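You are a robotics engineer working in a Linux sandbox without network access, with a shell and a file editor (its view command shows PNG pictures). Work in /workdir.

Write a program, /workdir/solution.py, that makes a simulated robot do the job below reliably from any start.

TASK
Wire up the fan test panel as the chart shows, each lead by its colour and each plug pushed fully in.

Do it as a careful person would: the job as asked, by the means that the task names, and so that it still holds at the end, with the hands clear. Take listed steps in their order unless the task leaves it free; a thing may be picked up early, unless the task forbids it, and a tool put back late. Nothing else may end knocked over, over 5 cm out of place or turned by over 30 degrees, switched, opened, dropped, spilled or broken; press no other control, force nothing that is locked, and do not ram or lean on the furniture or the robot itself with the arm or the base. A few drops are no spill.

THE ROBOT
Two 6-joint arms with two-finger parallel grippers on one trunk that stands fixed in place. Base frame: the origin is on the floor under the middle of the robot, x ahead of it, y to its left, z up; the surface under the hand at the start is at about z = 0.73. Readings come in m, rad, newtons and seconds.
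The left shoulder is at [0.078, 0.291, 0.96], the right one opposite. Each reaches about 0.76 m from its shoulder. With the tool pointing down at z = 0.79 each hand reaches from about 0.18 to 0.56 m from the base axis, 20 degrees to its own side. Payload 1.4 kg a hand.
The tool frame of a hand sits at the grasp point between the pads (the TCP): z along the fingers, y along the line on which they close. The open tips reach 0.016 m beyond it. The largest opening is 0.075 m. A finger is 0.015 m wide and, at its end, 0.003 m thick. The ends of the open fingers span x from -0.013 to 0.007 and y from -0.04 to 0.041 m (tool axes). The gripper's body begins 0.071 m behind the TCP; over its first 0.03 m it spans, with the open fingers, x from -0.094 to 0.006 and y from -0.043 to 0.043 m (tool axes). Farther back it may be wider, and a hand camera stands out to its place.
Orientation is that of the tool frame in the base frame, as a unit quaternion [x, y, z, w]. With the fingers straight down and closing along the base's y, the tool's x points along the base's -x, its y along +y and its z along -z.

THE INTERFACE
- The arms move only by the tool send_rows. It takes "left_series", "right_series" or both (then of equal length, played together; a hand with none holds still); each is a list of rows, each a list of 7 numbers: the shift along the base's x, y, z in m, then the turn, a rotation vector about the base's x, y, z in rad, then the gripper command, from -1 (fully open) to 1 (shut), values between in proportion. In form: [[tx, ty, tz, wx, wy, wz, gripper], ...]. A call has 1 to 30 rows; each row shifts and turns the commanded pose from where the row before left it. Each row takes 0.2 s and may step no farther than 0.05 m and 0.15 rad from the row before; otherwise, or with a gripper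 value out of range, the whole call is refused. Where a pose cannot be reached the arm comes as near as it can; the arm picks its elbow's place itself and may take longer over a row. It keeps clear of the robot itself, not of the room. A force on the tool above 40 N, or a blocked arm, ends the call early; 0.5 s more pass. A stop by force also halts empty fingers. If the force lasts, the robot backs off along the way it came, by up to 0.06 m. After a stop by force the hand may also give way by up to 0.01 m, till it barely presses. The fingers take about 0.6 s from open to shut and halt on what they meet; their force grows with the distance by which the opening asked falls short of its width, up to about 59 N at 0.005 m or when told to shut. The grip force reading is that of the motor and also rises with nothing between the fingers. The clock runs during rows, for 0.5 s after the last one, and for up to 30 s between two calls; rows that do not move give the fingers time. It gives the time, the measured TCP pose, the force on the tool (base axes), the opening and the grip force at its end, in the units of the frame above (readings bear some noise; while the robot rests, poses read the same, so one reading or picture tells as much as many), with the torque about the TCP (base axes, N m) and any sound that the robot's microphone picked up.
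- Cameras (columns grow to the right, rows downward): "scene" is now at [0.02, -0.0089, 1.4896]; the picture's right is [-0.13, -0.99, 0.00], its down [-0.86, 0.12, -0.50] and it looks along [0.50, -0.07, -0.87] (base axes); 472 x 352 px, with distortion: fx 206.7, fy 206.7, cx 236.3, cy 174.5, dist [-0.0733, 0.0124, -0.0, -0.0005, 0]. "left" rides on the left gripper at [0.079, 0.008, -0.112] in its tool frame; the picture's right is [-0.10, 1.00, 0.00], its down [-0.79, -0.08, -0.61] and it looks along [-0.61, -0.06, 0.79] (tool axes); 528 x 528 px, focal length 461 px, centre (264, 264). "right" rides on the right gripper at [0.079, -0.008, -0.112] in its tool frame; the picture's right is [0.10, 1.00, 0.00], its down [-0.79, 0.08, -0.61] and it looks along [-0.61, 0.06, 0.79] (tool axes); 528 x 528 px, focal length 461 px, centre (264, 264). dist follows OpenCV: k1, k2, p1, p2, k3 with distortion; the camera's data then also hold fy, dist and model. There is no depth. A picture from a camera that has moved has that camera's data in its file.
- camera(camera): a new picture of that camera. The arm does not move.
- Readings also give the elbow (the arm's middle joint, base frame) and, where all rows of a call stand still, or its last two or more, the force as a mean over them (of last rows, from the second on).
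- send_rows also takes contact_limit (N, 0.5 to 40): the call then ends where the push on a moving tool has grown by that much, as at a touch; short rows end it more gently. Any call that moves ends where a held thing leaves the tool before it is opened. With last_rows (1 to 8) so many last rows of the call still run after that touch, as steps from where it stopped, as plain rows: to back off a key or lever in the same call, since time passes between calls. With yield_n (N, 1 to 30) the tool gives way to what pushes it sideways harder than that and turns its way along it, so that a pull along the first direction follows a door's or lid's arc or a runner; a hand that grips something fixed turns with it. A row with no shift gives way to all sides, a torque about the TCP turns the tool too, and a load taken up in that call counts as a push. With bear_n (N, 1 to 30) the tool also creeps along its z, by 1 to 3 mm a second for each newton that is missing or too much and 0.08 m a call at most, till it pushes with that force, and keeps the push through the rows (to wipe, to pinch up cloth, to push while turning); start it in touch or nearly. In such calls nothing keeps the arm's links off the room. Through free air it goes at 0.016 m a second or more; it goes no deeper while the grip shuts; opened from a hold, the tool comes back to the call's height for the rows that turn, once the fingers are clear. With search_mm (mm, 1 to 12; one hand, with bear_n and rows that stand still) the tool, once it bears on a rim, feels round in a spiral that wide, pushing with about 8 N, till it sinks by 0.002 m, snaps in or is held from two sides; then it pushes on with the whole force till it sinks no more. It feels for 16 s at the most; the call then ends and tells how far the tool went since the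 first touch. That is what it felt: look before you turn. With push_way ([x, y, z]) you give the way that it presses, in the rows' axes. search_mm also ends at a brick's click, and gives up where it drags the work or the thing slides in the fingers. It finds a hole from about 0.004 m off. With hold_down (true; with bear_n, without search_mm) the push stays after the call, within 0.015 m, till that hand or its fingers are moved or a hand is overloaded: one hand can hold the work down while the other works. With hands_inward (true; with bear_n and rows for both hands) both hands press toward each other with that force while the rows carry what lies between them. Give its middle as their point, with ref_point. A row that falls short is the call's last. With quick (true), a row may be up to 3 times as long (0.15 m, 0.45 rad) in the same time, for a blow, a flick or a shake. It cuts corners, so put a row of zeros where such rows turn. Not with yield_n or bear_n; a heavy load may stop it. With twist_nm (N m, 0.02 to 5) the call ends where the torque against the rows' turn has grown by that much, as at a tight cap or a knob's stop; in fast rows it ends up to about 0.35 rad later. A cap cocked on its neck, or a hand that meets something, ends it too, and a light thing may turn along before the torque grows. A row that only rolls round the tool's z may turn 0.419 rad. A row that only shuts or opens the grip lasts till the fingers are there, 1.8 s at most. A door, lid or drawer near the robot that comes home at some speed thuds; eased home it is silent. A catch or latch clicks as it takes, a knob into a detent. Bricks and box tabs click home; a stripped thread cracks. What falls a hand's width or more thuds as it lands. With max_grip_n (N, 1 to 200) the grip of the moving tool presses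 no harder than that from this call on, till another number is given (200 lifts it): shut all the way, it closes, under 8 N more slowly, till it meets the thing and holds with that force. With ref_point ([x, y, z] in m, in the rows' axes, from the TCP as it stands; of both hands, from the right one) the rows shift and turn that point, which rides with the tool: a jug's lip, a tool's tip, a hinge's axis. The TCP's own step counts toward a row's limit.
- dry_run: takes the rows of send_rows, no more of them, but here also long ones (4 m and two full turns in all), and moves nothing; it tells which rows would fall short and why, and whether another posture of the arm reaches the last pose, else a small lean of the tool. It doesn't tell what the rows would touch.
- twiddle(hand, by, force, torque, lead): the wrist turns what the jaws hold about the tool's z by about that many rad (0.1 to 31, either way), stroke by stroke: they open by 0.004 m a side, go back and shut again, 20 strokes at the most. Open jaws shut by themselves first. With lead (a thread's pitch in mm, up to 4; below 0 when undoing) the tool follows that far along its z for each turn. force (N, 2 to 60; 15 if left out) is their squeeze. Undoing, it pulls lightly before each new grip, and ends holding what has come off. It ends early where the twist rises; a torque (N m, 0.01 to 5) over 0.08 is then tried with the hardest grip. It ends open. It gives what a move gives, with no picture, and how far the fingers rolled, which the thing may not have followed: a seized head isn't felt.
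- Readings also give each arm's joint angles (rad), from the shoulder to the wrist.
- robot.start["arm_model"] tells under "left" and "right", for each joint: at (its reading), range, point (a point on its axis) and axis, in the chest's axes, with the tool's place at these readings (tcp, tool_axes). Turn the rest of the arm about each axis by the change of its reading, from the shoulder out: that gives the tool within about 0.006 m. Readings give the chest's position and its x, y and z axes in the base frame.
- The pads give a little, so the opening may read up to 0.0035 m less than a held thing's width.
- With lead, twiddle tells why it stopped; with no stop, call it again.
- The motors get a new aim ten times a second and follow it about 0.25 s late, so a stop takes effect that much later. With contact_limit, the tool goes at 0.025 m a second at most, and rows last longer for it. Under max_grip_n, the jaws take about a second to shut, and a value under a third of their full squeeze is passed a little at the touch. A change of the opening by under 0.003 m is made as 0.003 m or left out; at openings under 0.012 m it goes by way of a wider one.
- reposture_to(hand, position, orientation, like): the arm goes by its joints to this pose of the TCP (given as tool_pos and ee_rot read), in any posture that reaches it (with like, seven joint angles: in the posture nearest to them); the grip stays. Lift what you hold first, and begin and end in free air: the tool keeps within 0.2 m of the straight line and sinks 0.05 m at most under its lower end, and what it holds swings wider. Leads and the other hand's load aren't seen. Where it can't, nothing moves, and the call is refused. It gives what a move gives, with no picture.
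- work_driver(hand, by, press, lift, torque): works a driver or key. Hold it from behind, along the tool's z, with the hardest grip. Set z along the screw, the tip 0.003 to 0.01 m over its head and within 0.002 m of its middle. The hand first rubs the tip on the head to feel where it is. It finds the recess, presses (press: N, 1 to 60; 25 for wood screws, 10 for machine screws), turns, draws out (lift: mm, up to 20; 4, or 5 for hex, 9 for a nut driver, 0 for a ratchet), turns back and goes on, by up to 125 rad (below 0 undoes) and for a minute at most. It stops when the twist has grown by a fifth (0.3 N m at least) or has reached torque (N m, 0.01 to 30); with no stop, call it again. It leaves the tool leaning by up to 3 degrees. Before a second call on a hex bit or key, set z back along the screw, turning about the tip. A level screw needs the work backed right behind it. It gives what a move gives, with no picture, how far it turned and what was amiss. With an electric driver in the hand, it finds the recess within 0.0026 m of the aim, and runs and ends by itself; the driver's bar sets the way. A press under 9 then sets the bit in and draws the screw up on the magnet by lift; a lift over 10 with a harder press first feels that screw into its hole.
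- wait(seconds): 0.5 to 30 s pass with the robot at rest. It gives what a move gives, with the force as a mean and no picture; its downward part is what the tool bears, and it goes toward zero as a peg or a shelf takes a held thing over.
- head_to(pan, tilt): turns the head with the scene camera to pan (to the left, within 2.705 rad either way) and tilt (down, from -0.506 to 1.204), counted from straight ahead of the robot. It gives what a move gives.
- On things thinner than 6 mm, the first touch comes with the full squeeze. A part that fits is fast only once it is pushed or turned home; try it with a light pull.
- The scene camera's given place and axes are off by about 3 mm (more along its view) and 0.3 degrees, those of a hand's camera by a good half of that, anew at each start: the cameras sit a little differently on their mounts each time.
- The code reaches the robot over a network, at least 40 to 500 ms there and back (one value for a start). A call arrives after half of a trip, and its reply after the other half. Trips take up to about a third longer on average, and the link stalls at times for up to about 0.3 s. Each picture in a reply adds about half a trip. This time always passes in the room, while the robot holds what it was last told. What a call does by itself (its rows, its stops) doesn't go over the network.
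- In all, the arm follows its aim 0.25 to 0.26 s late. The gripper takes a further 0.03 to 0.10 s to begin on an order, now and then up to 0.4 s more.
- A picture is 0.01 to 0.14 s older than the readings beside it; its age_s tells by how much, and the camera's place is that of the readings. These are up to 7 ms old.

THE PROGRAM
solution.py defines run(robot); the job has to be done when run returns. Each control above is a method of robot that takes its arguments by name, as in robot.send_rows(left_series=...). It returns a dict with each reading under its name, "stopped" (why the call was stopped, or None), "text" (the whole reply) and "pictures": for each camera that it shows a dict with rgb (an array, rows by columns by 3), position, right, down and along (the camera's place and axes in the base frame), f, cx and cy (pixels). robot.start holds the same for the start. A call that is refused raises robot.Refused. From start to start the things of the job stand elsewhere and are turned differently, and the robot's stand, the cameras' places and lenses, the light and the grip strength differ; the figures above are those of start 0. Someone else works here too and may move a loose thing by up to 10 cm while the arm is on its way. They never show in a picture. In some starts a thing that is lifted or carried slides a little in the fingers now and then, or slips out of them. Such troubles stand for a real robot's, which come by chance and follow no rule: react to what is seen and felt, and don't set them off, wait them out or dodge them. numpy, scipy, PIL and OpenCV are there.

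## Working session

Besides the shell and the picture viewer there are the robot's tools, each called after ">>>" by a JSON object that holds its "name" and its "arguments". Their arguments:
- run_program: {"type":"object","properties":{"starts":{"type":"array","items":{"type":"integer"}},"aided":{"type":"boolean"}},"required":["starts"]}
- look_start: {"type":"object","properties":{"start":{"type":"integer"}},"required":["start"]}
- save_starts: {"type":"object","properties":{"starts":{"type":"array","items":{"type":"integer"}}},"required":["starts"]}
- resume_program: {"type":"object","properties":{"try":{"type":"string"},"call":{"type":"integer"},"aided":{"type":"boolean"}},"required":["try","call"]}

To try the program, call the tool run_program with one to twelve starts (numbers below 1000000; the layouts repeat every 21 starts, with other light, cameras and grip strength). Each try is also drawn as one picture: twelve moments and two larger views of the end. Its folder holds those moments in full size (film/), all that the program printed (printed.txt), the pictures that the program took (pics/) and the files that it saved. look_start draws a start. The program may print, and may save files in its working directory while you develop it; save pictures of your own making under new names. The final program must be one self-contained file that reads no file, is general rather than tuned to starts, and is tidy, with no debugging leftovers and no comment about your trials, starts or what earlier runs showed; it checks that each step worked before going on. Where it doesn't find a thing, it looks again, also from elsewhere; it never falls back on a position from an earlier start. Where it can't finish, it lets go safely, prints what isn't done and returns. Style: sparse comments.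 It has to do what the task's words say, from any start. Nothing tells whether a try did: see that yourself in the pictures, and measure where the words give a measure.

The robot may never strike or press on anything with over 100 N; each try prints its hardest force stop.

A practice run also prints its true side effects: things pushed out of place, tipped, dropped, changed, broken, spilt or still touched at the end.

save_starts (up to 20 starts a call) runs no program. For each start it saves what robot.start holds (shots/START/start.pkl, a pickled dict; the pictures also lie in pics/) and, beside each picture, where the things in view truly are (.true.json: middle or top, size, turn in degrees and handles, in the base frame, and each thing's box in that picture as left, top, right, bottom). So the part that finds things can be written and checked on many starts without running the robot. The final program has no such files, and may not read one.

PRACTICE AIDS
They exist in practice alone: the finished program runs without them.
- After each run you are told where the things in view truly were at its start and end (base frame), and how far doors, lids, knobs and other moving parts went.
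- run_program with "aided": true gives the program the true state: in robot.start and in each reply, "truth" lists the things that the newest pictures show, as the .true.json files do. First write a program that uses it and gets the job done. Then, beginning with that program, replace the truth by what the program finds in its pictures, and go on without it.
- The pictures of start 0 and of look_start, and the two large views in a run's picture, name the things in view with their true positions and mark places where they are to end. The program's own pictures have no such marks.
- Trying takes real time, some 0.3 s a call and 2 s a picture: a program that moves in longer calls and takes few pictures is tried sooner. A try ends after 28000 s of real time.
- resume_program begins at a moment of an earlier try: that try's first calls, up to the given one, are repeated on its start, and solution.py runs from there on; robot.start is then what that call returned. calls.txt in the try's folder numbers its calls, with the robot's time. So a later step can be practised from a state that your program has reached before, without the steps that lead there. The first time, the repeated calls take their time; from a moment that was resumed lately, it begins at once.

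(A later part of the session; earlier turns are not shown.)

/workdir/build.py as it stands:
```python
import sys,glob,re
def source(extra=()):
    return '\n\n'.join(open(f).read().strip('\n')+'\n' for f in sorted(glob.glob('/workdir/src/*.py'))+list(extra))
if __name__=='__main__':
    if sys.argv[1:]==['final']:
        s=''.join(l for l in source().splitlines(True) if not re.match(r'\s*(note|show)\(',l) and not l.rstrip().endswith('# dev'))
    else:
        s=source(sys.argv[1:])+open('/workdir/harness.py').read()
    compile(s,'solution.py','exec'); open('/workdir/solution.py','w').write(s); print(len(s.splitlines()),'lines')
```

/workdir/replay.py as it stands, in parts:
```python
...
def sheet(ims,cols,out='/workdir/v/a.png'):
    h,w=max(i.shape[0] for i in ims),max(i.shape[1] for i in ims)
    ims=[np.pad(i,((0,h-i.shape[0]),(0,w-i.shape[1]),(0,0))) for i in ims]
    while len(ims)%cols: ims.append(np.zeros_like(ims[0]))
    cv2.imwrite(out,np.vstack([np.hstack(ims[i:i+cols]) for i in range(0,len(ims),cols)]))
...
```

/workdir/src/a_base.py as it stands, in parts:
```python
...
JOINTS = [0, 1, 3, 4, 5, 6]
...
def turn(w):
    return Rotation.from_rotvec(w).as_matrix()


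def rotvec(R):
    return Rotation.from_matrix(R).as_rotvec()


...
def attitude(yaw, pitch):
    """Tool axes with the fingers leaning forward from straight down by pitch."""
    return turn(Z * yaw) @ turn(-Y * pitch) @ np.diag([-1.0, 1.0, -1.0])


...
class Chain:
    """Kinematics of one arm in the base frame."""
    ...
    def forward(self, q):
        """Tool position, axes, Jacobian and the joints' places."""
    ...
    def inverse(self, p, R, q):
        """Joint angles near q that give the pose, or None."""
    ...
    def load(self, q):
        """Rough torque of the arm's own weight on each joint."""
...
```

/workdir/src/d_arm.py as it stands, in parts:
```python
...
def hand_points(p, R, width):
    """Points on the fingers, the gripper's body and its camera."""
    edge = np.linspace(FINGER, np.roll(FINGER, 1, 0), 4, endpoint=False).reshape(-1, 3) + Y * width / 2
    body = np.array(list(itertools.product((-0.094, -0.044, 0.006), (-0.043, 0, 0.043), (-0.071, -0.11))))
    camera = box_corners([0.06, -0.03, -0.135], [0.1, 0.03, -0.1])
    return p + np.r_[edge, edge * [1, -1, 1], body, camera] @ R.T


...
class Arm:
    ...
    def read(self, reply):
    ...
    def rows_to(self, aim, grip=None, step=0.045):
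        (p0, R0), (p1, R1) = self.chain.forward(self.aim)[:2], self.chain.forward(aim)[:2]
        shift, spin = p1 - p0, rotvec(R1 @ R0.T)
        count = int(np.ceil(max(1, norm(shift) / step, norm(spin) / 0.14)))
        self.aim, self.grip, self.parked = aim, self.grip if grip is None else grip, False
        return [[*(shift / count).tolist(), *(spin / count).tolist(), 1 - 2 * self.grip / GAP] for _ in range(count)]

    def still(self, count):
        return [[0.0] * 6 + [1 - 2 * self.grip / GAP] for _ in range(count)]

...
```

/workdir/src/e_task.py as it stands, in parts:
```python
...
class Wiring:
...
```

View /workdir/v/a.png

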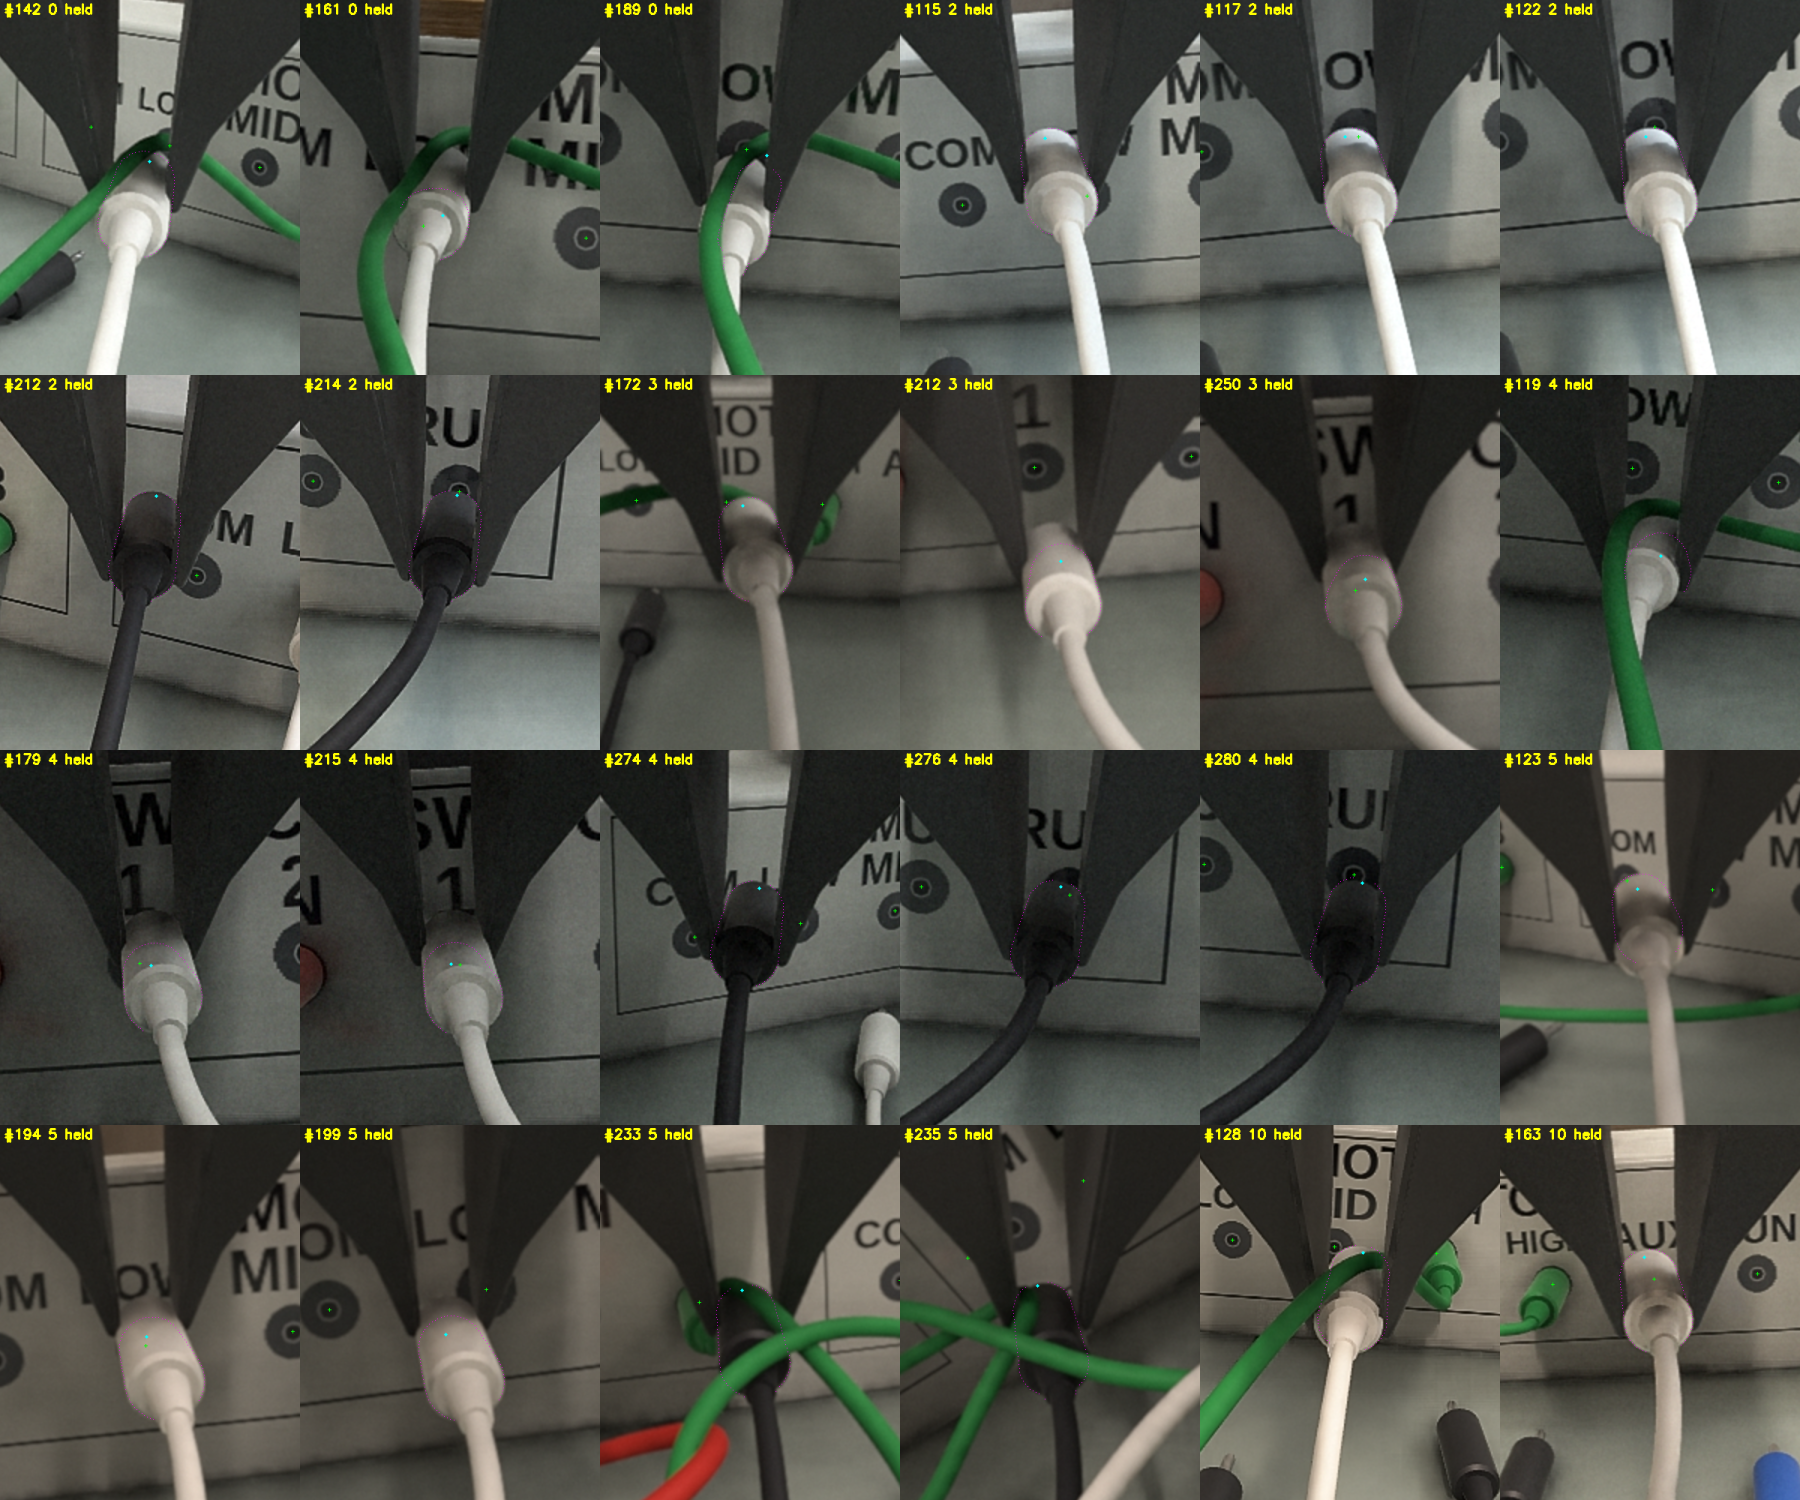

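```bash
cd /workdir && cat > g26.py <<'E'
from look import *
import re
# lag per joint vs direction of last motion, for free moves before the first shortfall
rowsall=[]
for s in (0,2,3,4,5,10):
    st,log=pickle.load(open(f'runs/008_start{s}/log.pkl','rb'))
    chest=np.array(st['chest position'])
    for side in ('left','right'):
        ch=Chain(st['arm_model'][side],chest); aim=np.array(st[side+'_joint angles'])[JOINTS]; q=aim.copy(); stops=0; bad=False
        P,R=ch.forward(aim)[:2]
        for i,(n,k,r) in enumerate(log):
            if n!='send_rows' or side+'_series' not in k: continue
            if 'out of reach' in r['text']: break
            rows=np.array(k[side+'_series']); aims=[aim]
            for row in rows:
                P=P+row[:3]; R=turn(row[3:6])@R; a=ch.inverse(P,R,aims[-1]); aims.append(a if a is not None else aims[-1])
            aims=np.array(aims); qn=np.array(r[side+'_joint angles'])[JOINTS]
            if r['stopped']: aim=qn.copy(); P,R=ch.forward(aim)[:2]; stops+=1; q=qn; continue
            aim=aims[-1]
            rowsall.append(dict(s=s,side=side,i=i+1,lag=aim-qn,dq=qn-q,last=aims[-1]-aims[max(0,len(aims)-4)],stops=stops,F=r[side+'_force'],load=ch.load(qn),q=qn,n=len(rows),still=int((np.abs(rows[-1,:6])<1e-9).all()),w=r[side+'_gripper_width'],z=r[side+'_tool_pos'][2]))
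            q=qn
pickle.dump(rowsall,open('lags.pkl','wb'))
for j in range(6):
    for sg in (1,-1):
        sel=[r for r in rowsall if r['stops']==0 and r['last'][j]*sg>0.03 and r['dq'][j]*sg>0.03 and r['w']>0.02]
        if sel:
            L=np.array([r['lag'][j] for r in sel])*1000; print(j,sg,len(sel),'mean %.1f sd %.1f'%(L.mean(),L.std()), 'by start',[ '%.0f'%np.mean([r['lag'][j]*1000 for r in sel if r['s']==s and r['side']==sd]) for s in (0,2,3,4,5,10) for sd in ('left','right') if any(r['s']==s and r['side']==sd for r in sel)])
E
python3 g26.py; grep -h -B1 '^down' runs/008_start4/notes.txt | head -24
```

```text
0 1 26 mean 2.5 sd 3.6 by start ['3', '3', '1', '3', '-1', '4', '12', '-1', '-1']
0 -1 29 mean -7.3 sd 5.8 by start ['-3', '-3', '-3', '-10', '-9', '-12', '-4', '-5', '-3', '-9', '-11']
1 1 43 mean 12.5 sd 14.3 by start ['16', '12', '15', '7', '15', '12', '18', '26', '16', '8', '18', '10']
1 -1 12 mean -13.9 sd 6.8 by start ['-17', '-12', '-12', '-19', '-17']
2 1 26 mean 6.4 sd 11.4 by start ['2', '10', '7', '6', '3', '9', '-11', '2', '15', '14', '10']
2 -1 29 mean 6.2 sd 32.7 by start ['-20', '-19', '-14', '30', '-20', '-8', '-16', '-51', '-11', '-4', '-16', '2']
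3 1 29 mean 2.7 sd 8.8 by start ['12', '24', '5', '-3', '12', '5', '10', '4', '7', '8']
3 -1 44 mean -9.2 sd 11.3 by start ['-12', '-3', '-13', '-13', '-1', '-23', '-17', '8', '-7', '-1', '-22', '-8']
4 1 13 mean 4.1 sd 1.6 by start ['5', '4', '4', '4', '3', '5', '7', '4']
4 -1 5 mean -8.3 sd 3.3 by start ['-3', '-6', '-10', '-13', '-9']
5 1 24 mean 2.2 sd 4.4 by start ['3', '8', '4', '1', '4', '2', '13', '-2', '1']
5 -1 28 mean -11.6 sd 8.6 by start ['-4', '-4', '-4', '-19', '-12', '-14', '-7', '-7', '-3', '-8', '-8']
      left at [-105.77  269.47   18.05] lag [  3.81  20.32   0.51 -15.16  -2.12   1.09] F [-2.4  1.2  6. ] w 25.900 
down [-2.52  0.01  1.05]
--
      left at [-131.77  207.93   18.46] lag [ 5.19 10.1   5.61 15.53 13.94 -2.62] F [-2.1 -0.4  2.9] w 25.700 
down [ 4.15 -1.06  1.46]
--
      left at [-101.12   81.38   19.62] lag [ 2.21 16.49 -2.62 20.4  -3.87  0.72] F [-1.3  0.6  2.8] w 26.200 
down [4.12 0.09 2.62]
--
      left at [-77.29 128.18  20.42] lag [  0.74  12.58  14.87   2.48 -21.04   1.12] F [-0.1  0.2  3.4] w 26.100 
down [6.18 1.29 3.42]
--
      right at [-128.11  -97.23   18.76] lag [ 1.49 17.74 -3.79 10.38 -8.26  0.41] F [-0.1 -0.3  6.2] w 26.200 
down [ 1.82 -0.39  1.76]
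--
      left at [ -86.44 -160.32   21.2 ] lag [  6.77  27.25 -23.01  47.33  -5.46   1.44] F [ 0.8 -1.   1.5] w 26.100 
down [ 7.06 -0.57  4.2 ]
--
      left at [-107.8   133.3    22.32] lag [ -5.17  -1.6   54.7  -51.63 -37.25 -16.51] F [ 2.7 -1.7 -0.3] w 26.000 
down [7.53 0.38 5.32]
--
      right at [-94.17  23.65  22.49] lag [ -1.47  19.56  11.12  -6.67 -13.4  -13.84] F [2.8 3.2 1. ] w 25.900 
down [3.74 0.78 5.49]
--
```

```bash
cd /workdir && python3 - <<'E'
import pickle,numpy as np
np.set_printoptions(suppress=True,linewidth=200,precision=0)
R=pickle.load(open('lags.pkl','rb'))
for r in R:
    if r['s']==4 and r['side']=='left' and r['n']>=3 and r['i']<135: print(r['i'],r['n'],r['still'],'st',r['stops'],'w%.0f z%.0f'%(r['w']*1000,r['z']*1000-730),'lag',r['lag']*1000,'last',r['last']*1000,'F',np.array(r['F']))
E
```

```text
1 7 0 st 0 w75 z291 lag [  3.  16. -13.  -5. -11.  -0.] last [-426.  150. -141.   -7.   -1. -425.] F [-5. -4. -3.]
4 10 1 st 0 w75 z153 lag [ 6.  7. -4.  9. 10.  3.] last [0. 0. 0. 0. 0. 0.] F [1. 1. 2.]
7 5 1 st 0 w0 z167 lag [  4.  10. -14.  13.   2.   9.] last [  84.  116. -184.  167.   -5.   89.] F [-4.  2. -0.]
10 5 1 st 0 w0 z85 lag [-19.   0.  15.  -7.  -9. -19.] last [ -62.   42.  109. -239.  -12.  -41.] F [ 0. -1.  2.]
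14 5 1 st 0 w74 z147 lag [-10.  15. -16.  10. -13. -14.] last [ -79.  144. -341.  456.  -34.  -75.] F [-7. -1. -1.]
16 9 1 st 0 w26 z41 lag [ -1.  19.   9. -19.  -6.  -1.] last [  11.  152.   44. -171.    5.    6.] F [ 0. -0.  2.]
18 4 0 st 0 w26 z16 lag [  4.  21.   0. -15.  -1.   1.] last [  2.  59.   6. -66.  -0.  -4.] F [-2.  1.  6.]
21 3 0 st 0 w12 z82 lag [ -1.  -6. -21.   5.  -1.  -1.] last [  -1. -231.  -61.  267.    1.   -0.] F [ 3.  1. -3.]
23 10 0 st 0 w12 z45 lag [  8.  10. -15.  11.  12.  10.] last [  37.  180. -167.    5.   17.   25.] F [-5.  0.  2.]
28 3 0 st 0 w12 z52 lag [ 10. -14. -18. -27.  -5.   7.] last [-0.  0.  0.  1.  0. -0.] F [-3.  2. -3.]
32 3 0 st 0 w12 z53 lag [  10.  -20.  -57. -216.  -35.    2.] last [   6.  -24.  -51. -217.  -16.    1.] F [-15.   2.  -0.]
33 12 0 st 0 w12 z52 lag [  3.   0.  -7. -10.  -4.   2.] last [ -5.  20.  43. 179.  12.  -0.] F [-2. -0.  2.]
35 3 1 st 1 w24 z54 lag [-2.  0.  0.  9.  0. -2.] last [0. 0. 0. 0. 0. 0.] F [-1.  0.  0.]
36 5 1 st 1 w24 z104 lag [ -6. -19.  -6.  36.  -0.  -6.] last [  5. -97. -53. 132.  -0.   2.] F [-0. -1. -3.]
38 6 1 st 1 w75 z148 lag [ 8. 12. -1. 27.  1.  8.] last [ 111.   79. -161.  335.   -9.  113.] F [-4.  1. -2.]
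40 9 1 st 1 w26 z41 lag [11.  6. 13. 15. 20. -1.] last [  10.  176.   46. -195.    5.    6.] F [-0.  1.  2.]
42 3 0 st 1 w26 z16 lag [ 6. 11.  7. 16. 15. -2.] last [  -6.   92.   12. -102.   -9.  -12.] F [-2. -0.  3.]
45 3 0 st 1 w12 z84 lag [  2. -21. -12.  50.  12.  -0.] last [  -4. -259.  -66.  279.  -10.    4.] F [ 3.  0. -3.]
47 10 0 st 1 w12 z49 lag [-6.  9. -5. 33. -8. -9.] last [ -38.  174. -172.    4.  -23.  -32.] F [-5.  0.  1.]
53 3 0 st 1 w12 z53 lag [  -9.  -52.  -55. -211.   22.    1.] last [  -8.  -24.  -50. -214.   20.    1.] F [-16.  -0.  -6.]
54 12 0 st 1 w12 z52 lag [-3. -6.  0. -9. -6.  6.] last [  6.  20.  42. 178. -16.  -1.] F [ 3. -1.  2.]
56 3 1 st 2 w24 z55 lag [-1.  0. -3. 28. -2.  0.] last [0. 0. 0. 0. 0. 0.] F [ 1.  0. -0.]
57 5 1 st 2 w24 z104 lag [  1. -17. -13.  40.  -2.  -2.] last [ -8. -96. -51. 130.  -2.  -6.] F [-0.  0. -3.]
60 6 1 st 2 w75 z149 lag [ 10.  16.  -5.  25. -19.   5.] last [  67.  169. -320.  400.  -69.   73.] F [-7.  2. -1.]
62 8 1 st 2 w26 z43 lag [ 4. 19.  0. 21. -0.  0.] last [ -10.  151.   40. -164.   -5.    6.] F [2. 0. 1.]
64 4 0 st 2 w26 z18 lag [ 3. 16. -3. 20. -4.  1.] last [ -3.  57.   6. -65.   1.   1.] F [-1.  1.  3.]
67 3 0 st 2 w12 z87 lag [  8.  -7. -17.  42.   1.   2.] last [  -1. -219.  -52.  216.    4.   -5.] F [-2. -0. -3.]
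69 12 0 st 2 w12 z54 lag [ -1.  25. -30.  43. -24.   7.] last [ -71.  146. -190.   26.  -33.  -69.] F [-8.  8.  1.]
80 12 0 st 2 w12 z56 lag [ -6.  -4.  -3.  -4. -11.  10.] last [ 39.  15.  24. 137. -82.  -1.] F [-8.  6. -0.]
81 14 0 st 2 w12 z57 lag [ -9.  -2.  -3. -14. -12.   7.] last [  54.   20.   31.  195. -115.   -1.] F [ 8. -9.  0.]
82 3 1 st 2 w24 z57 lag [-1. -0. -6. 24. -9.  2.] last [10.  2.  2. 14. 12. -7.] F [-1.  2. -1.]
83 5 1 st 2 w24 z104 lag [ 10. -19. -12.  38.  -8.  18.] last [ -2. -49. -77. 125.   3.  -2.] F [-1.  1. -2.]
85 8 1 st 2 w75 z151 lag [  1. -10.  13.  17. -15. -12.] last [-170.    1.  -25.  193.  -72. -165.] F [ 3. -1. -1.]
87 10 1 st 2 w26 z42 lag [ -1.  15.  13.  -0. -22.   3.] last [ -10.  127.   45. -147.   -5.   -6.] F [1. 0. 2.]
89 3 0 st 2 w26 z18 lag [  1.  13.  15.   3. -21.   1.] last [  2.  63.  10. -72.   2.   5.] F [-0.  0.  3.]
92 3 0 st 2 w12 z86 lag [  1. -24.  19.   0. -20.  -0.] last [  -0. -179.  -76.  213.   21.    1.] F [ 4. -2. -3.]
94 11 0 st 2 w12 z54 lag [ -2.  20. -17.  34. -17.  -8.] last [ -63.  165. -168.    9.  -29.  -49.] F [-6.  2.  1.]
101 3 0 st 2 w12 z57 lag [ -17.  -42.  -63. -178.   57.   -0.] last [ -23.  -22.  -45. -200.   58.    1.] F [-16.   2.  -2.]
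102 12 0 st 2 w12 z55 lag [ -2.   5. -21.  13.  -6.   4.] last [ 19.  18.  38. 167. -47.  -1.] F [-7.  2. -2.]
104 3 1 st 3 w24 z56 lag [-2.  0.  0.  9. -1.  0.] last [0. 0. 0. 0. 0. 0.] F [-0.  0.  0.]
105 5 1 st 3 w24 z107 lag [  5. -13. -12.  33.  -5.  -1.] last [ -3. -84. -54. 121.  -2.  -3.] F [ 0.  1. -1.]
108 11 0 st 3 w24 z299 lag [ -7.   3.  17.   9.  24. -21.] last [-360.   68. -254.  344.   47. -383.] F [-4. -3. -4.]
```

```bash
cd /workdir && cat > x4.py <<'E'
def run(robot):
    job = Wiring(robot)
    arm = job.arms[0]
    def go(p, yaw, pitch, tag=''):
        q = arm.chain.inverse(np.array(p), attitude(np.radians(yaw), np.radians(pitch)), arm.q)
        before = arm.q
        r = robot.send_rows(left_series=arm.rows_to(q) + arm.still(2)); arm.read(r)
        print(tag, 'lag', (arm.lag * 1000).round(), 'dir', np.sign((q - before).round(2)), r['time'])
        return r
    def cycle(tag):
        go([0.40, 0.25, 0.86], 0, 30, tag); go([0.33, 0.33, 0.92], 0, 10, tag); go([0.40, 0.25, 0.86], 0, 30, tag)
    go([0.25, 0.3, 1.0], 0, 20)
    cycle('fresh')
    r = robot.dry_run(left_series=[[0.0] * 6 + [-1]])
    print({k: v for k, v in r.items() if k not in ('pictures', 'truth')})
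    # far beyond reach and back
    rows = [[0.0, 0.045, 0.0, 0, 0, 0, -1]] * 18
    r = robot.send_rows(left_series=rows); arm.read(r); print(r['text'][-700:])
    r = robot.send_rows(left_series=[[0.0, -0.045, 0.0, 0, 0, 0, -1]] * 8); arm.read(r)
    r = robot.dry_run(left_series=[[0.0] * 6 + [-1]]); print(r['text'])
    p, R = arm.chain.forward(arm.q)[:2]
    t = r.get('time')
    r = robot.reposture_to(hand='left', position=p.tolist(), orientation=Rotation.from_matrix(R).as_quat().tolist(), like=np.insert(arm.q, 2, 0).tolist())
    before = arm.q; arm.read(r); arm.aim = before
    print('reposture', t, r['text'], (arm.q - before) * 1000)
    cycle('after resync')
    # press on the table till it stops
    go([0.33, 0.5, 0.80], 0, 20)
    r = robot.send_rows(left_series=[[0, 0, -0.01, 0, 0, 0, -1]] * 25); arm.read(r); print(r['stopped'], r['left_tool_pos'], r['left_force'])
    p, R = arm.chain.forward(arm.q)[:2]
    try:
        r = robot.reposture_to(hand='left', position=p.tolist(), orientation=Rotation.from_matrix(R).as_quat().tolist(), like=np.insert(arm.q, 2, 0).tolist())
        before = arm.q; arm.read(r); arm.aim = before
        print('reposture', r['time'], r['stopped'], r['left_tool_pos'], r['left_force'], (arm.q - before) * 1000)
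    except robot.Refused as e:
        print('refused', e); arm.aim = arm.q
    go([0.33, 0.5, 0.85], 0, 20)
    cycle('after stop')
    P, R0 = arm.chain.forward(arm.aim)[:2]
    out = []
    for z, pitch, yaw in itertools.product((0.75, 0.83, 0.92), (0, 13, 34), (-50, 0, 50)):
        for y in (-0.2, -0.1, 0.0, 0.1, 0.2, 0.3, 0.4, 0.5):
            R = attitude(np.radians(yaw), np.radians(pitch))
            rows = [[*(np.array([0.42, y, z]) - P).tolist(), *rotvec(R @ R0.T).tolist(), -1]] + [[-0.01, 0, 0, 0, 0, 0, -1]] * 29
            out.append((z, pitch, yaw, y, robot.dry_run(left_series=rows)['text']))
    _pickle.dump(out, open('reach.pkl', 'wb'))
E
python3 build.py x4.py
```

```text
1449 lines
```

>>> {"name": "run_program", "arguments": {"starts": [0], "aided": true}}

```text
start 0: the program ran to its end; ended at 84 s after 235 calls; force stops 1, the hardest at 49 N; side effects: none; picture: runs/009_start0/film.png
truly, at the start (base frame, m): yellow test lead middle [0.463, 0.369, 0.733]; yellow test plug middle [0.562, 0.457, 0.736], turned -59.0 degrees; yellow test plug middle [0.597, 0.399, 0.736], turned -59.0 degrees; red test lead middle [0.346, 0.304, 0.734]; red test plug middle [0.471, 0.32, 0.738], turned 105.0 degrees; red test plug middle [0.464, 0.263, 0.736], turned 65.0 degrees; green test lead middle [0.36, 0.2, 0.733]; green test plug middle [0.493, 0.172, 0.736], turned -112.0 degrees; green test plug middle [0.467, 0.123, 0.736], turned -112.0 degrees; black test lead middle [0.347, 0.0, 0.733]; black test plug middle [0.476, 0.041, 0.736], turned -87.0 degrees; black test plug middle [0.479, -0.027, 0.736], turned -87.0 degrees; white test lead middle [0.299, -0.183, 0.734]; white test plug middle [0.421, -0.092,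 0.736], turned -62.0 degrees; white test plug middle [0.408, -0.162, 0.737], turned -56.0 degrees; blue test lead middle [0.265, -0.274, 0.734]
truly, at the end (base frame, m): yellow test lead middle [0.463, 0.369, 0.733]; yellow test plug middle [0.597, 0.399, 0.736], turned -59.0 degrees; red test lead middle [0.346, 0.304, 0.734]; red test plug middle [0.471, 0.32, 0.738], turned 105.0 degrees; red test plug middle [0.464, 0.263, 0.736], turned 65.0 degrees; green test lead middle [0.36, 0.2, 0.733]; green test plug middle [0.493, 0.172, 0.736], turned -112.0 degrees; green test plug middle [0.467, 0.123, 0.736], turned -112.0 degrees; black test lead middle [0.347, 0.0, 0.733]; black test plug middle [0.476, 0.041, 0.736], turned -87.0 degrees; black test plug middle [0.479, -0.027, 0.736], turned -87.0 degrees; white test lead middle [0.299, -0.183, 0.734]; white test plug middle [0.421, -0.092, 0.736], turned -62.0 degrees; white test plug middle [0.408, -0.162, 0.737], turned -56.0 degrees; blue test lead middle [0.265, -0.274, 0.734]; blue test plug middle [0.375, -0.215, 0.736], turned -81.0 degrees
0.001, 0.003]
right_force: [-2.6, -1.0, -1.1]
right_ft_torque: [-0.01, 0.0, -0.05]
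right_gripper_width: 0.075
right_finger_force: 0.1
right_joint angles: [0.668, 0.099, 0.0, 1.541, 1.499, 1.576, 0.667]
right_elbow: [0.0959, -0.271, 1.2229]
left joints allow a turn about the tool's z of: [1.222, -2.967]
the left forearm leant on something, up to 40 N
chest position: [-0.0002, 0.0001, 0.9599]
chest axes: [[1.0, 0.0001, 0.0001], [-0.0001, 1.0, 0.0002], [-0.0001, -0.0002, 1.0]]
head pan, tilt: [-0.134, 1.047]
stops so far: 1
stopped in row 11 (left hand): the arm was blocked (forearm on something outside); the commanded pose is now the measured one
every row is in reach
reposture None time: 14.1
left_tool_pos: [0.4001, 0.2972, 0.8622]
left_ee_rot: [0.005, 0.969, -0.004, 0.247]
left_force: [-0.4, 0.8, 0.2]
left_ft_torque: [0.0, 0.01, -0.04]
left_gripper_width: 0.075
left_finger_force: 0.1
left_joint angles: [0.005, 0.101, 0.0, 2.244, 0.297, 1.564, -0.003]
left_elbow: [0.1072, 0.2999, 1.223]
right_tool_pos: [0.2481, -0.1172, 1.0252]
right_ee_rot: [-0.002, 1.0, -0.001, 0.003]
right_force: [-1.3, -0.3, -0.3]
right_ft_torque: [0.03, 0.03, -0.01]
right_gripper_width: 0.075
right_finger_force: 0.0
right_joint angles: [0.67, 0.099, 0.0, 1.539, 1.499, 1.576, 0.667]
right_elbow: [0.0959, -0.271, 1.2229]
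chest position: [-0.0001, 0.0002, 0.9599]
chest axes: [[1.0, 0.0, 0.0], [0.0, 1.0, 0.0], [0.0, 0.0, 1.0]]
head pan, tilt: [-0.134, 1.047]
stops so far: 1 [ 0.14016736 -0.25451611  0.28846505  0.34132906 -2.06967148  0.01857339]
after resync lag [ 6.  4.  5. -9.  9.  6.] dir [ 1.  0.  1. -1.  1.  1.] 15.7
after resync lag [ -2.  -8. -16.  12.  -2.  -2.] dir [-1. -1. -1.  1. -1. -1.] 17.4
after resync lag [ 5.  9.  8. -9.  5.  5.] dir [ 1.  1.  1. -1.  1.  1.] 19.2
 lag [  1.   5. -10.  13.  -3.  -1.] dir [-1.  1. -1.  1. -1. -1.] 21.6
stopped in row 12 (left hand): the force on the tool passed its limit at 49 N (the readings are from after the stop); the commanded pose is now the measured one [0.3316, 0.5014, 0.7423] [0.7, 0.2, 2.3]
reposture 25.4 None [0.3322, 0.5021, 0.743] [0.4, -0.3, 0.1] [-0.37448305 -1.45483403 -0.37970096 -1.83152052  0.12011569  0.00313192]
 lag [  6. -12. -14.   9.   7.  -2.] dir [ 1. -1. -1.  1.  1.  0.] 27.2
after stop lag [  2.   7. -10.  -9.   5.   5.] dir [ 1. -1.  1. -1.  1.  1.] 29.6
after stop lag [-5. -7. -7.  5. -4. -7.] dir [-1. -1. -1.  1. -1. -1.] 31.3
after stop lag [  4.  11.   7. -12.   9.  10.] dir [ 1.  1.  1. -1.  1.  1.] 33.0
```

```bash
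cd /workdir && head -c 2200 runs/009_start0/printed.txt; python3 - <<'E'
import cv2,glob
from replay import sheet
f=sorted(glob.glob('runs/009_start0/film/*')); print(f)
ims=[cv2.imread(x) for x in f[1:3]]+[cv2.resize(cv2.imread(glob.glob(f'shots/{s}/pics/*scene.png')[0]),None,fx=1.4,fy=1.4) for s in (0,3)]
sheet([cv2.resize(i,(800,int(800*i.shape[0]/i.shape[1]))) for i in ims],2)
E
```

```text
 lag [-11.  -6.   9.  -8. -12. -15.] dir [-1. -1.  1. -1.  1. -1.] 1.9
fresh lag [  8.  12.   6. -15.  10.   6.] dir [ 1.  1.  1. -1.  1.  1.] 4.0
fresh lag [ -6.  -5. -13.   7.  -6.  -5.] dir [-1. -1. -1.  1. -1. -1.] 5.8
fresh lag [  8.   9.  10. -10.  11.   5.] dir [ 1.  1.  1. -1.  1.  1.] 7.5
{'stopped': None, 'text': 'every row is in reach', 'every row is in reach': ''}
, -0.1175, 1.0251]
right_ee_rot: [-0.001, 1.0, -0.001, 0.003]
right_force: [-2.6, -1.0, -1.1]
right_ft_torque: [-0.01, 0.0, -0.05]
right_gripper_width: 0.075
right_finger_force: 0.1
right_joint angles: [0.668, 0.099, 0.0, 1.541, 1.499, 1.576, 0.667]
right_elbow: [0.0959, -0.271, 1.2229]
left joints allow a turn about the tool's z of: [1.222, -2.967]
the left forearm leant on something, up to 40 N
chest position: [-0.0002, 0.0001, 0.9599]
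chest axes: [[1.0, 0.0001, 0.0001], [-0.0001, 1.0, 0.0002], [-0.0001, -0.0002, 1.0]]
head pan, tilt: [-0.134, 1.047]
stops so far: 1
stopped in row 11 (left hand): the arm was blocked (forearm on something outside); the commanded pose is now the measured one
every row is in reach
reposture None time: 14.1
left_tool_pos: [0.4001, 0.2972, 0.8622]
left_ee_rot: [0.005, 0.969, -0.004, 0.247]
left_force: [-0.4, 0.8, 0.2]
left_ft_torque: [0.0, 0.01, -0.04]
left_gripper_width: 0.075
left_finger_force: 0.1
left_joint angles: [0.005, 0.101, 0.0, 2.244, 0.297, 1.564, -0.003]
left_elbow: [0.1072, 0.2999, 1.223]
right_tool_pos: [0.2481, -0.1172, 1.0252]
right_ee_rot: [-0.002, 1.0, -0.001, 0.003]
right_force: [-1.3, -0.3, -0.3]
right_ft_torque: [0.03, 0.03, -0.01]
right_gripper_width: 0.075
right_finger_force: 0.0
right_joint angles: [0.67, 0.099, 0.0, 1.539, 1.499, 1.576, 0.667]
right_elbow: [0.0959, -0.271, 1.2229]
chest position: [-0.0001, 0.0002, 0.9599]
chest axes: [[1.0, 0.0, 0.0], [0.0, 1.0, 0.0], [0.0, 0.0, 1.0]]
head pan, tilt: [-0.134, 1.047]
stops so far: 1 [ 0.14016736 -0.25451611  0.28846505  0.34132906 -2.06967148  0.01857339]
after resync lag [ 6.  4.  5. -9.  9.  6.] dir [ 1.  0.  1. -1.  1.  1.] 15.7
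after resync lag [ -2.  -8. -16.  12.  -2.  -2.] dir [-1. -1. -1.  1. -1. -1.] 17.4
after resync lag [ 5.  9.  8. -9.  5.  5.] dir [ 1.  1.  1. -1.  1.  1.]['runs/009_start0/film/00_0s.png', 'runs/009_start0/film/01_6s.png', 'runs/009_start0/film/02_19s.png', 'runs/009_start0/film/03_25s.png', 'runs/009_start0/film/04_35s.png', 'runs/009_start0/film/05_40s.png', 'runs/009_start0/film/06_50s.png', 'runs/009_start0/film/07_55s.png', 'runs/009_start0/film/08_65s.png', 'runs/009_start0/film/09_70s.png', 'runs/009_start0/film/10_81s.png', 'runs/009_start0/film/11_84s.png']
```

View /workdir/v/a.png

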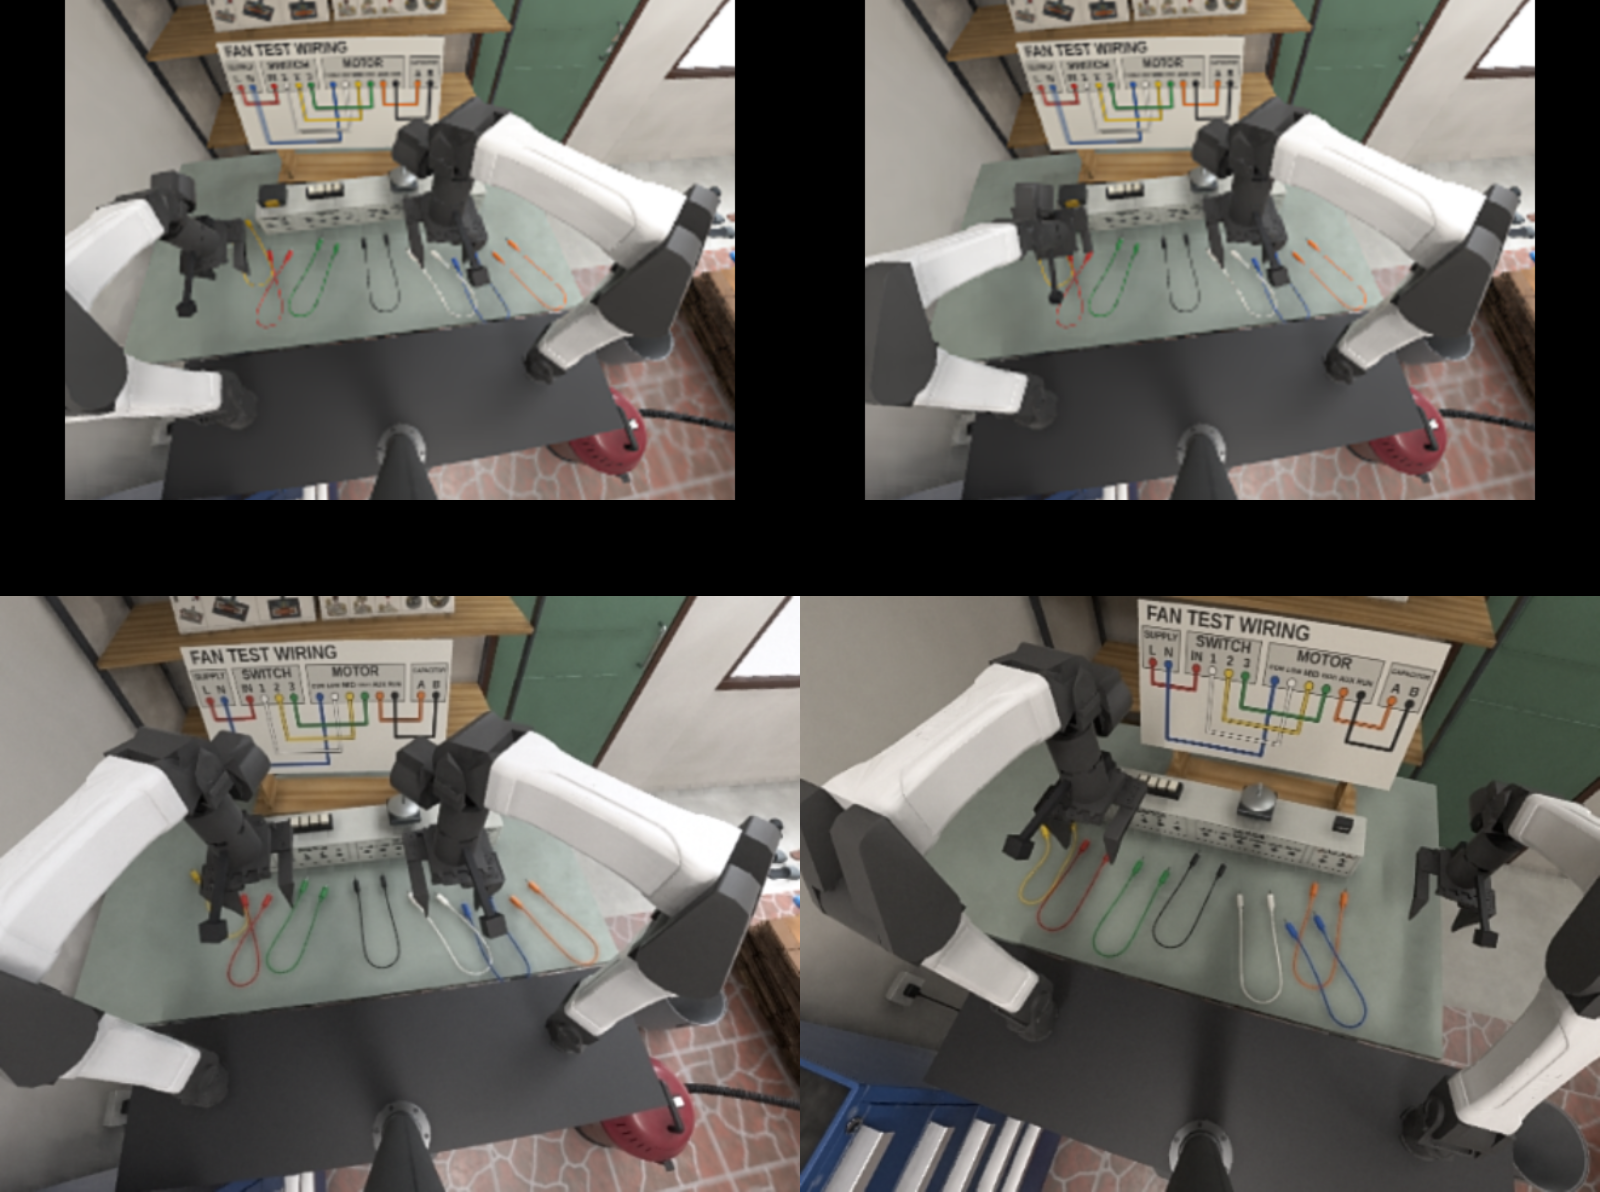

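```bash
cd /workdir && python3 - <<'E'
from look import *
import re
out=pickle.load(open('runs/009_start0/reach.pkl','rb'))
print(out[4][4][:900]); print(out[0][4][:600])
st=pickle.load(open('runs/009_start0/log.pkl','rb'))[0]
ch=Chain(st['arm_model']['left'],np.array(st['chest position'])); print(ch.range, ch.points)
E
```

```text
left hand would fall short: row 22, 23, 24, 25, 26, 27, 28, 29, 30 (row 22: the arm would meet the robot's body; short by 0.013 m and 0.0 rad; no clear posture reaches the last pose from here)
left hand would fall short: row 1, 2, 3, 4, 5, 6, 7, 8, 9, 10, 11, 12, 13, 14, 15, 16, 17, 18, 19, 20, 21, 22, 23, 24, 25, 26, 27, 28, 29, 30 (row 1: the arm can't take that pose from this posture; short by 0.124 m and 0.279 rad; no clear posture reaches the last pose from here)
[[-2.58  3.02]
 [-1.54  2.06]
 [ 0.03  3.05]
 [-1.54  1.54]
 [ 0.03  3.11]
 [-2.06  2.06]] [[0.06 0.3  0.92]
 [0.08 0.29 0.96]
 [0.11 0.28 1.22]
 [0.33 0.17 1.27]
 [0.37 0.15 1.19]
 [0.33 0.17 1.16]]
```

```bash
cd /workdir && cat > g27.py <<'E'
from look import *
import re
out=pickle.load(open('runs/009_start0/reach.pkl','rb'))
st=pickle.load(open('runs/009_start0/log.pkl','rb'))[0]
ch=Chain(st['arm_model']['left'],np.array(st['chest position']))
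for z,pitch,yaw,y,t in out:
    m=re.search(r'\(row (\d+): ([^;]*)',t)
    if m and 'body' in m[2]:
        x=0.42-0.01*(int(m[1])-2)   # last good
        p=np.array([x,y,z]); o=p-ch.points[0]
        q=ch.inverse(p,attitude(np.radians(yaw),np.radians(pitch)),np.array([-np.arctan2(o[1],o[0]),.6,1.3,.3,1.57,0]))
        if q is None: continue
        P,R,_,J=ch.forward(q)
        H=hand_points(P,R,.075); r=np.hypot(*(H-ch.points[0])[:,:2].T)
        cam=P+R@[.1,0,-.12]
        if yaw==0 or (y in (0.1,0.3) and z<.8): print(z,pitch,yaw,y,'x %.2f'%x,'r %.2f'%np.hypot(*o[:2]),'q',q[1:4],'cam',cam,'camr %.2f'%np.hypot(*(cam-ch.points[0])[:2]),'wrist',J[5])
E
python3 g27.py
```

```text
0.75 0 -50 0.1 x 0.22 r 0.26 q [0.5  2.23 0.41] cam [0.16 0.18 0.87] camr 0.16 wrist [0.25 0.07 0.88]
0.75 0 -50 0.3 x 0.22 r 0.16 q [0.23 2.69 0.22] cam [0.16 0.38 0.87] camr 0.12 wrist [0.25 0.27 0.88]
0.75 0 0 0.0 x 0.26 r 0.36 q [0.73 1.79 0.61] cam [0.16 0.   0.87] camr 0.32 wrist [0.3  0.   0.88]
0.75 0 0 0.1 x 0.26 r 0.28 q [0.54 2.16 0.44] cam [0.16 0.1  0.87] camr 0.22 wrist [0.3  0.1  0.88]
0.75 0 0 0.2 x 0.26 r 0.22 q [0.41 2.39 0.34] cam [0.16 0.2  0.87] camr 0.14 wrist [0.3  0.2  0.88]
0.75 0 0 0.3 x 0.26 r 0.20 q [0.36 2.48 0.3 ] cam [0.16 0.3  0.87] camr 0.10 wrist [0.3  0.3  0.88]
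0.75 0 0 0.4 x 0.26 r 0.22 q [0.41 2.39 0.34] cam [0.16 0.4  0.87] camr 0.14 wrist [0.3  0.4  0.88]
0.75 0 50 0.1 x 0.24 r 0.27 q [0.42 2.38 0.34] cam [0.18 0.02 0.87] camr 0.30 wrist [0.27 0.13 0.88]
0.75 0 50 0.3 x 0.24 r 0.18 q [0.28 2.61 0.25] cam [0.18 0.22 0.87] camr 0.14 wrist [0.27 0.33 0.88]
0.75 13 -50 0.1 x 0.25 r 0.28 q [0.4  2.38 0.13] cam [0.17 0.2  0.84] camr 0.15 wrist [0.26 0.09 0.89]
0.75 13 -50 0.3 x 0.25 r 0.19 q [0.18 2.73 0.08] cam [0.17 0.4  0.84] camr 0.15 wrist [0.26 0.29 0.89]
0.75 13 0 0.0 x 0.29 r 0.38 q [0.68 1.88 0.45] cam [0.17 0.   0.84] camr 0.32 wrist [0.3  0.   0.89]
0.75 13 0 0.1 x 0.29 r 0.31 q [0.48 2.24 0.25] cam [0.17 0.1  0.84] camr 0.23 wrist [0.3  0.1  0.89]
0.75 13 0 0.2 x 0.29 r 0.25 q [0.34 2.49 0.1 ] cam [0.17 0.2  0.84] camr 0.15 wrist [0.3  0.2  0.89]
0.75 13 0 0.3 x 0.29 r 0.23 q [0.28 2.58 0.05] cam [0.17 0.3  0.84] camr 0.11 wrist [0.3  0.3  0.89]
0.75 13 0 0.4 x 0.29 r 0.25 q [0.34 2.49 0.1 ] cam [0.17 0.4  0.84] camr 0.15 wrist [0.3  0.4  0.89]
0.75 13 50 0.1 x 0.26 r 0.28 q [0.44 2.3  0.42] cam [0.18 0.   0.84] camr 0.32 wrist [0.27 0.11 0.89]
0.75 13 50 0.3 x 0.26 r 0.20 q [0.21 2.69 0.1 ] cam [0.18 0.2  0.84] camr 0.15 wrist [0.27 0.31 0.89]
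0.75 34 -50 0.1 x 0.26 r 0.28 q [ 0.31  2.73 -0.49] cam [0.16 0.21 0.79] camr 0.13 wrist [0.24 0.13 0.88]
0.75 34 -50 0.3 x 0.26 r 0.20 q [ 0.16  2.87 -0.17] cam [0.16 0.41 0.79] camr 0.15 wrist [0.24 0.33 0.88]
0.75 34 0 0.0 x 0.32 r 0.40 q [0.62 2.06 0.1 ] cam [0.17 0.   0.79] camr 0.32 wrist [0.28 0.   0.88]
0.75 34 0 0.1 x 0.32 r 0.33 q [ 0.43  2.44 -0.18] cam [0.17 0.1  0.79] camr 0.23 wrist [0.28 0.1  0.88]
0.75 34 0 0.2 x 0.32 r 0.28 q [ 0.3   2.71 -0.42] cam [0.17 0.2  0.79] camr 0.15 wrist [0.28 0.2  0.88]
0.75 34 0 0.3 x 0.32 r 0.26 q [ 0.26  2.82 -0.54] cam [0.17 0.3  0.79] camr 0.11 wrist [0.28 0.3  0.88]
0.75 34 0 0.4 x 0.32 r 0.28 q [ 0.3   2.72 -0.42] cam [0.17 0.4  0.79] camr 0.15 wrist [0.28 0.4  0.88]
0.75 34 50 0.1 x 0.28 r 0.30 q [0.56 2.16 0.58] cam [ 0.18 -0.01  0.79] camr 0.34 wrist [0.26 0.07 0.88]
0.75 34 50 0.3 x 0.28 r 0.22 q [ 0.21  2.8  -0.16] cam [0.18 0.19 0.79] camr 0.17 wrist [0.26 0.27 0.88]
0.83 0 0 0.1 x 0.17 r 0.23 q [0.12 2.34 0.69] cam [0.07 0.1  0.95] camr 0.20 wrist [0.21 0.1  0.96]
0.83 0 0 0.2 x 0.17 r 0.15 q [-0.15  2.6   0.69] cam [0.07 0.2  0.95] camr 0.10 wrist [0.21 0.2  0.96]
0.83 0 0 0.3 x 0.23 r 0.17 q [-0.02  2.49  0.68] cam [0.13 0.3  0.95] camr 0.07 wrist [0.27 0.3  0.96]
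0.83 0 0 0.4 x 0.17 r 0.15 q [-0.15  2.6   0.69] cam [0.07 0.4  0.95] camr 0.10 wrist [0.21 0.4  0.96]
0.83 13 0 0.1 x 0.18 r 0.23 q [0.01 2.43 0.58] cam [0.06 0.1  0.92] camr 0.20 wrist [0.19 0.1  0.97]
0.83 13 0 0.2 x 0.18 r 0.16 q [-0.33  2.71  0.59] cam [0.06 0.2  0.92] camr 0.10 wrist [0.19 0.2  0.97]
0.83 13 0 0.3 x 0.25 r 0.19 q [-0.18  2.61  0.49] cam [0.13 0.3  0.92] camr 0.07 wrist [0.26 0.3  0.97]
0.83 13 0 0.4 x 0.18 r 0.16 q [-0.33  2.71  0.59] cam [0.06 0.4  0.92] camr 0.10 wrist [0.19 0.4  0.97]
0.83 34 0 0.1 x 0.19 r 0.24 q [-0.07  2.57  0.42] cam [0.04 0.1  0.87] camr 0.20 wrist [0.15 0.1  0.96]
0.83 34 0 0.2 x 0.25 r 0.21 q [-0.35  2.8   0.2 ] cam [0.1  0.2  0.87] camr 0.11 wrist [0.21 0.2  0.96]
0.83 34 0 0.3 x 0.26 r 0.20 q [-0.52  2.9   0.17] cam [0.11 0.3  0.87] camr 0.05 wrist [0.22 0.3  0.96]
0.83 34 0 0.4 x 0.23 r 0.20 q [-0.44  2.84  0.27] cam [0.08 0.4  0.87] camr 0.10 wrist [0.19 0.4  0.96]
0.92 0 0 0.3 x 0.19 r 0.13 q [-0.36  2.36  1.15] cam [0.09 0.3  1.04] camr 0.03 wrist [0.23 0.3  1.05]
0.92 13 0 0.3 x 0.23 r 0.17 q [-0.43  2.39  0.96] cam [0.11 0.3  1.01] camr 0.05 wrist [0.24 0.3  1.06]
0.92 13 0 0.4 x 0.14 r 0.13 q [-0.61  2.47  1.14] cam [0.02 0.4  1.01] camr 0.11 wrist [0.15 0.4  1.06]
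0.92 34 0 0.2 x 0.15 r 0.13 q [-0.76  2.56  1.13] cam [-0.    0.2   0.96] camr 0.12 wrist [0.11 0.2  1.05]
0.92 34 0 0.3 x 0.28 r 0.22 q [-0.59  2.54  0.6 ] cam [0.13 0.3  0.96] camr 0.07 wrist [0.24 0.3  1.05]
0.92 34 0 0.4 x 0.15 r 0.13 q [-0.76  2.56  1.14] cam [-0.    0.4   0.96] camr 0.12 wrist [0.11 0.4  1.05]
```

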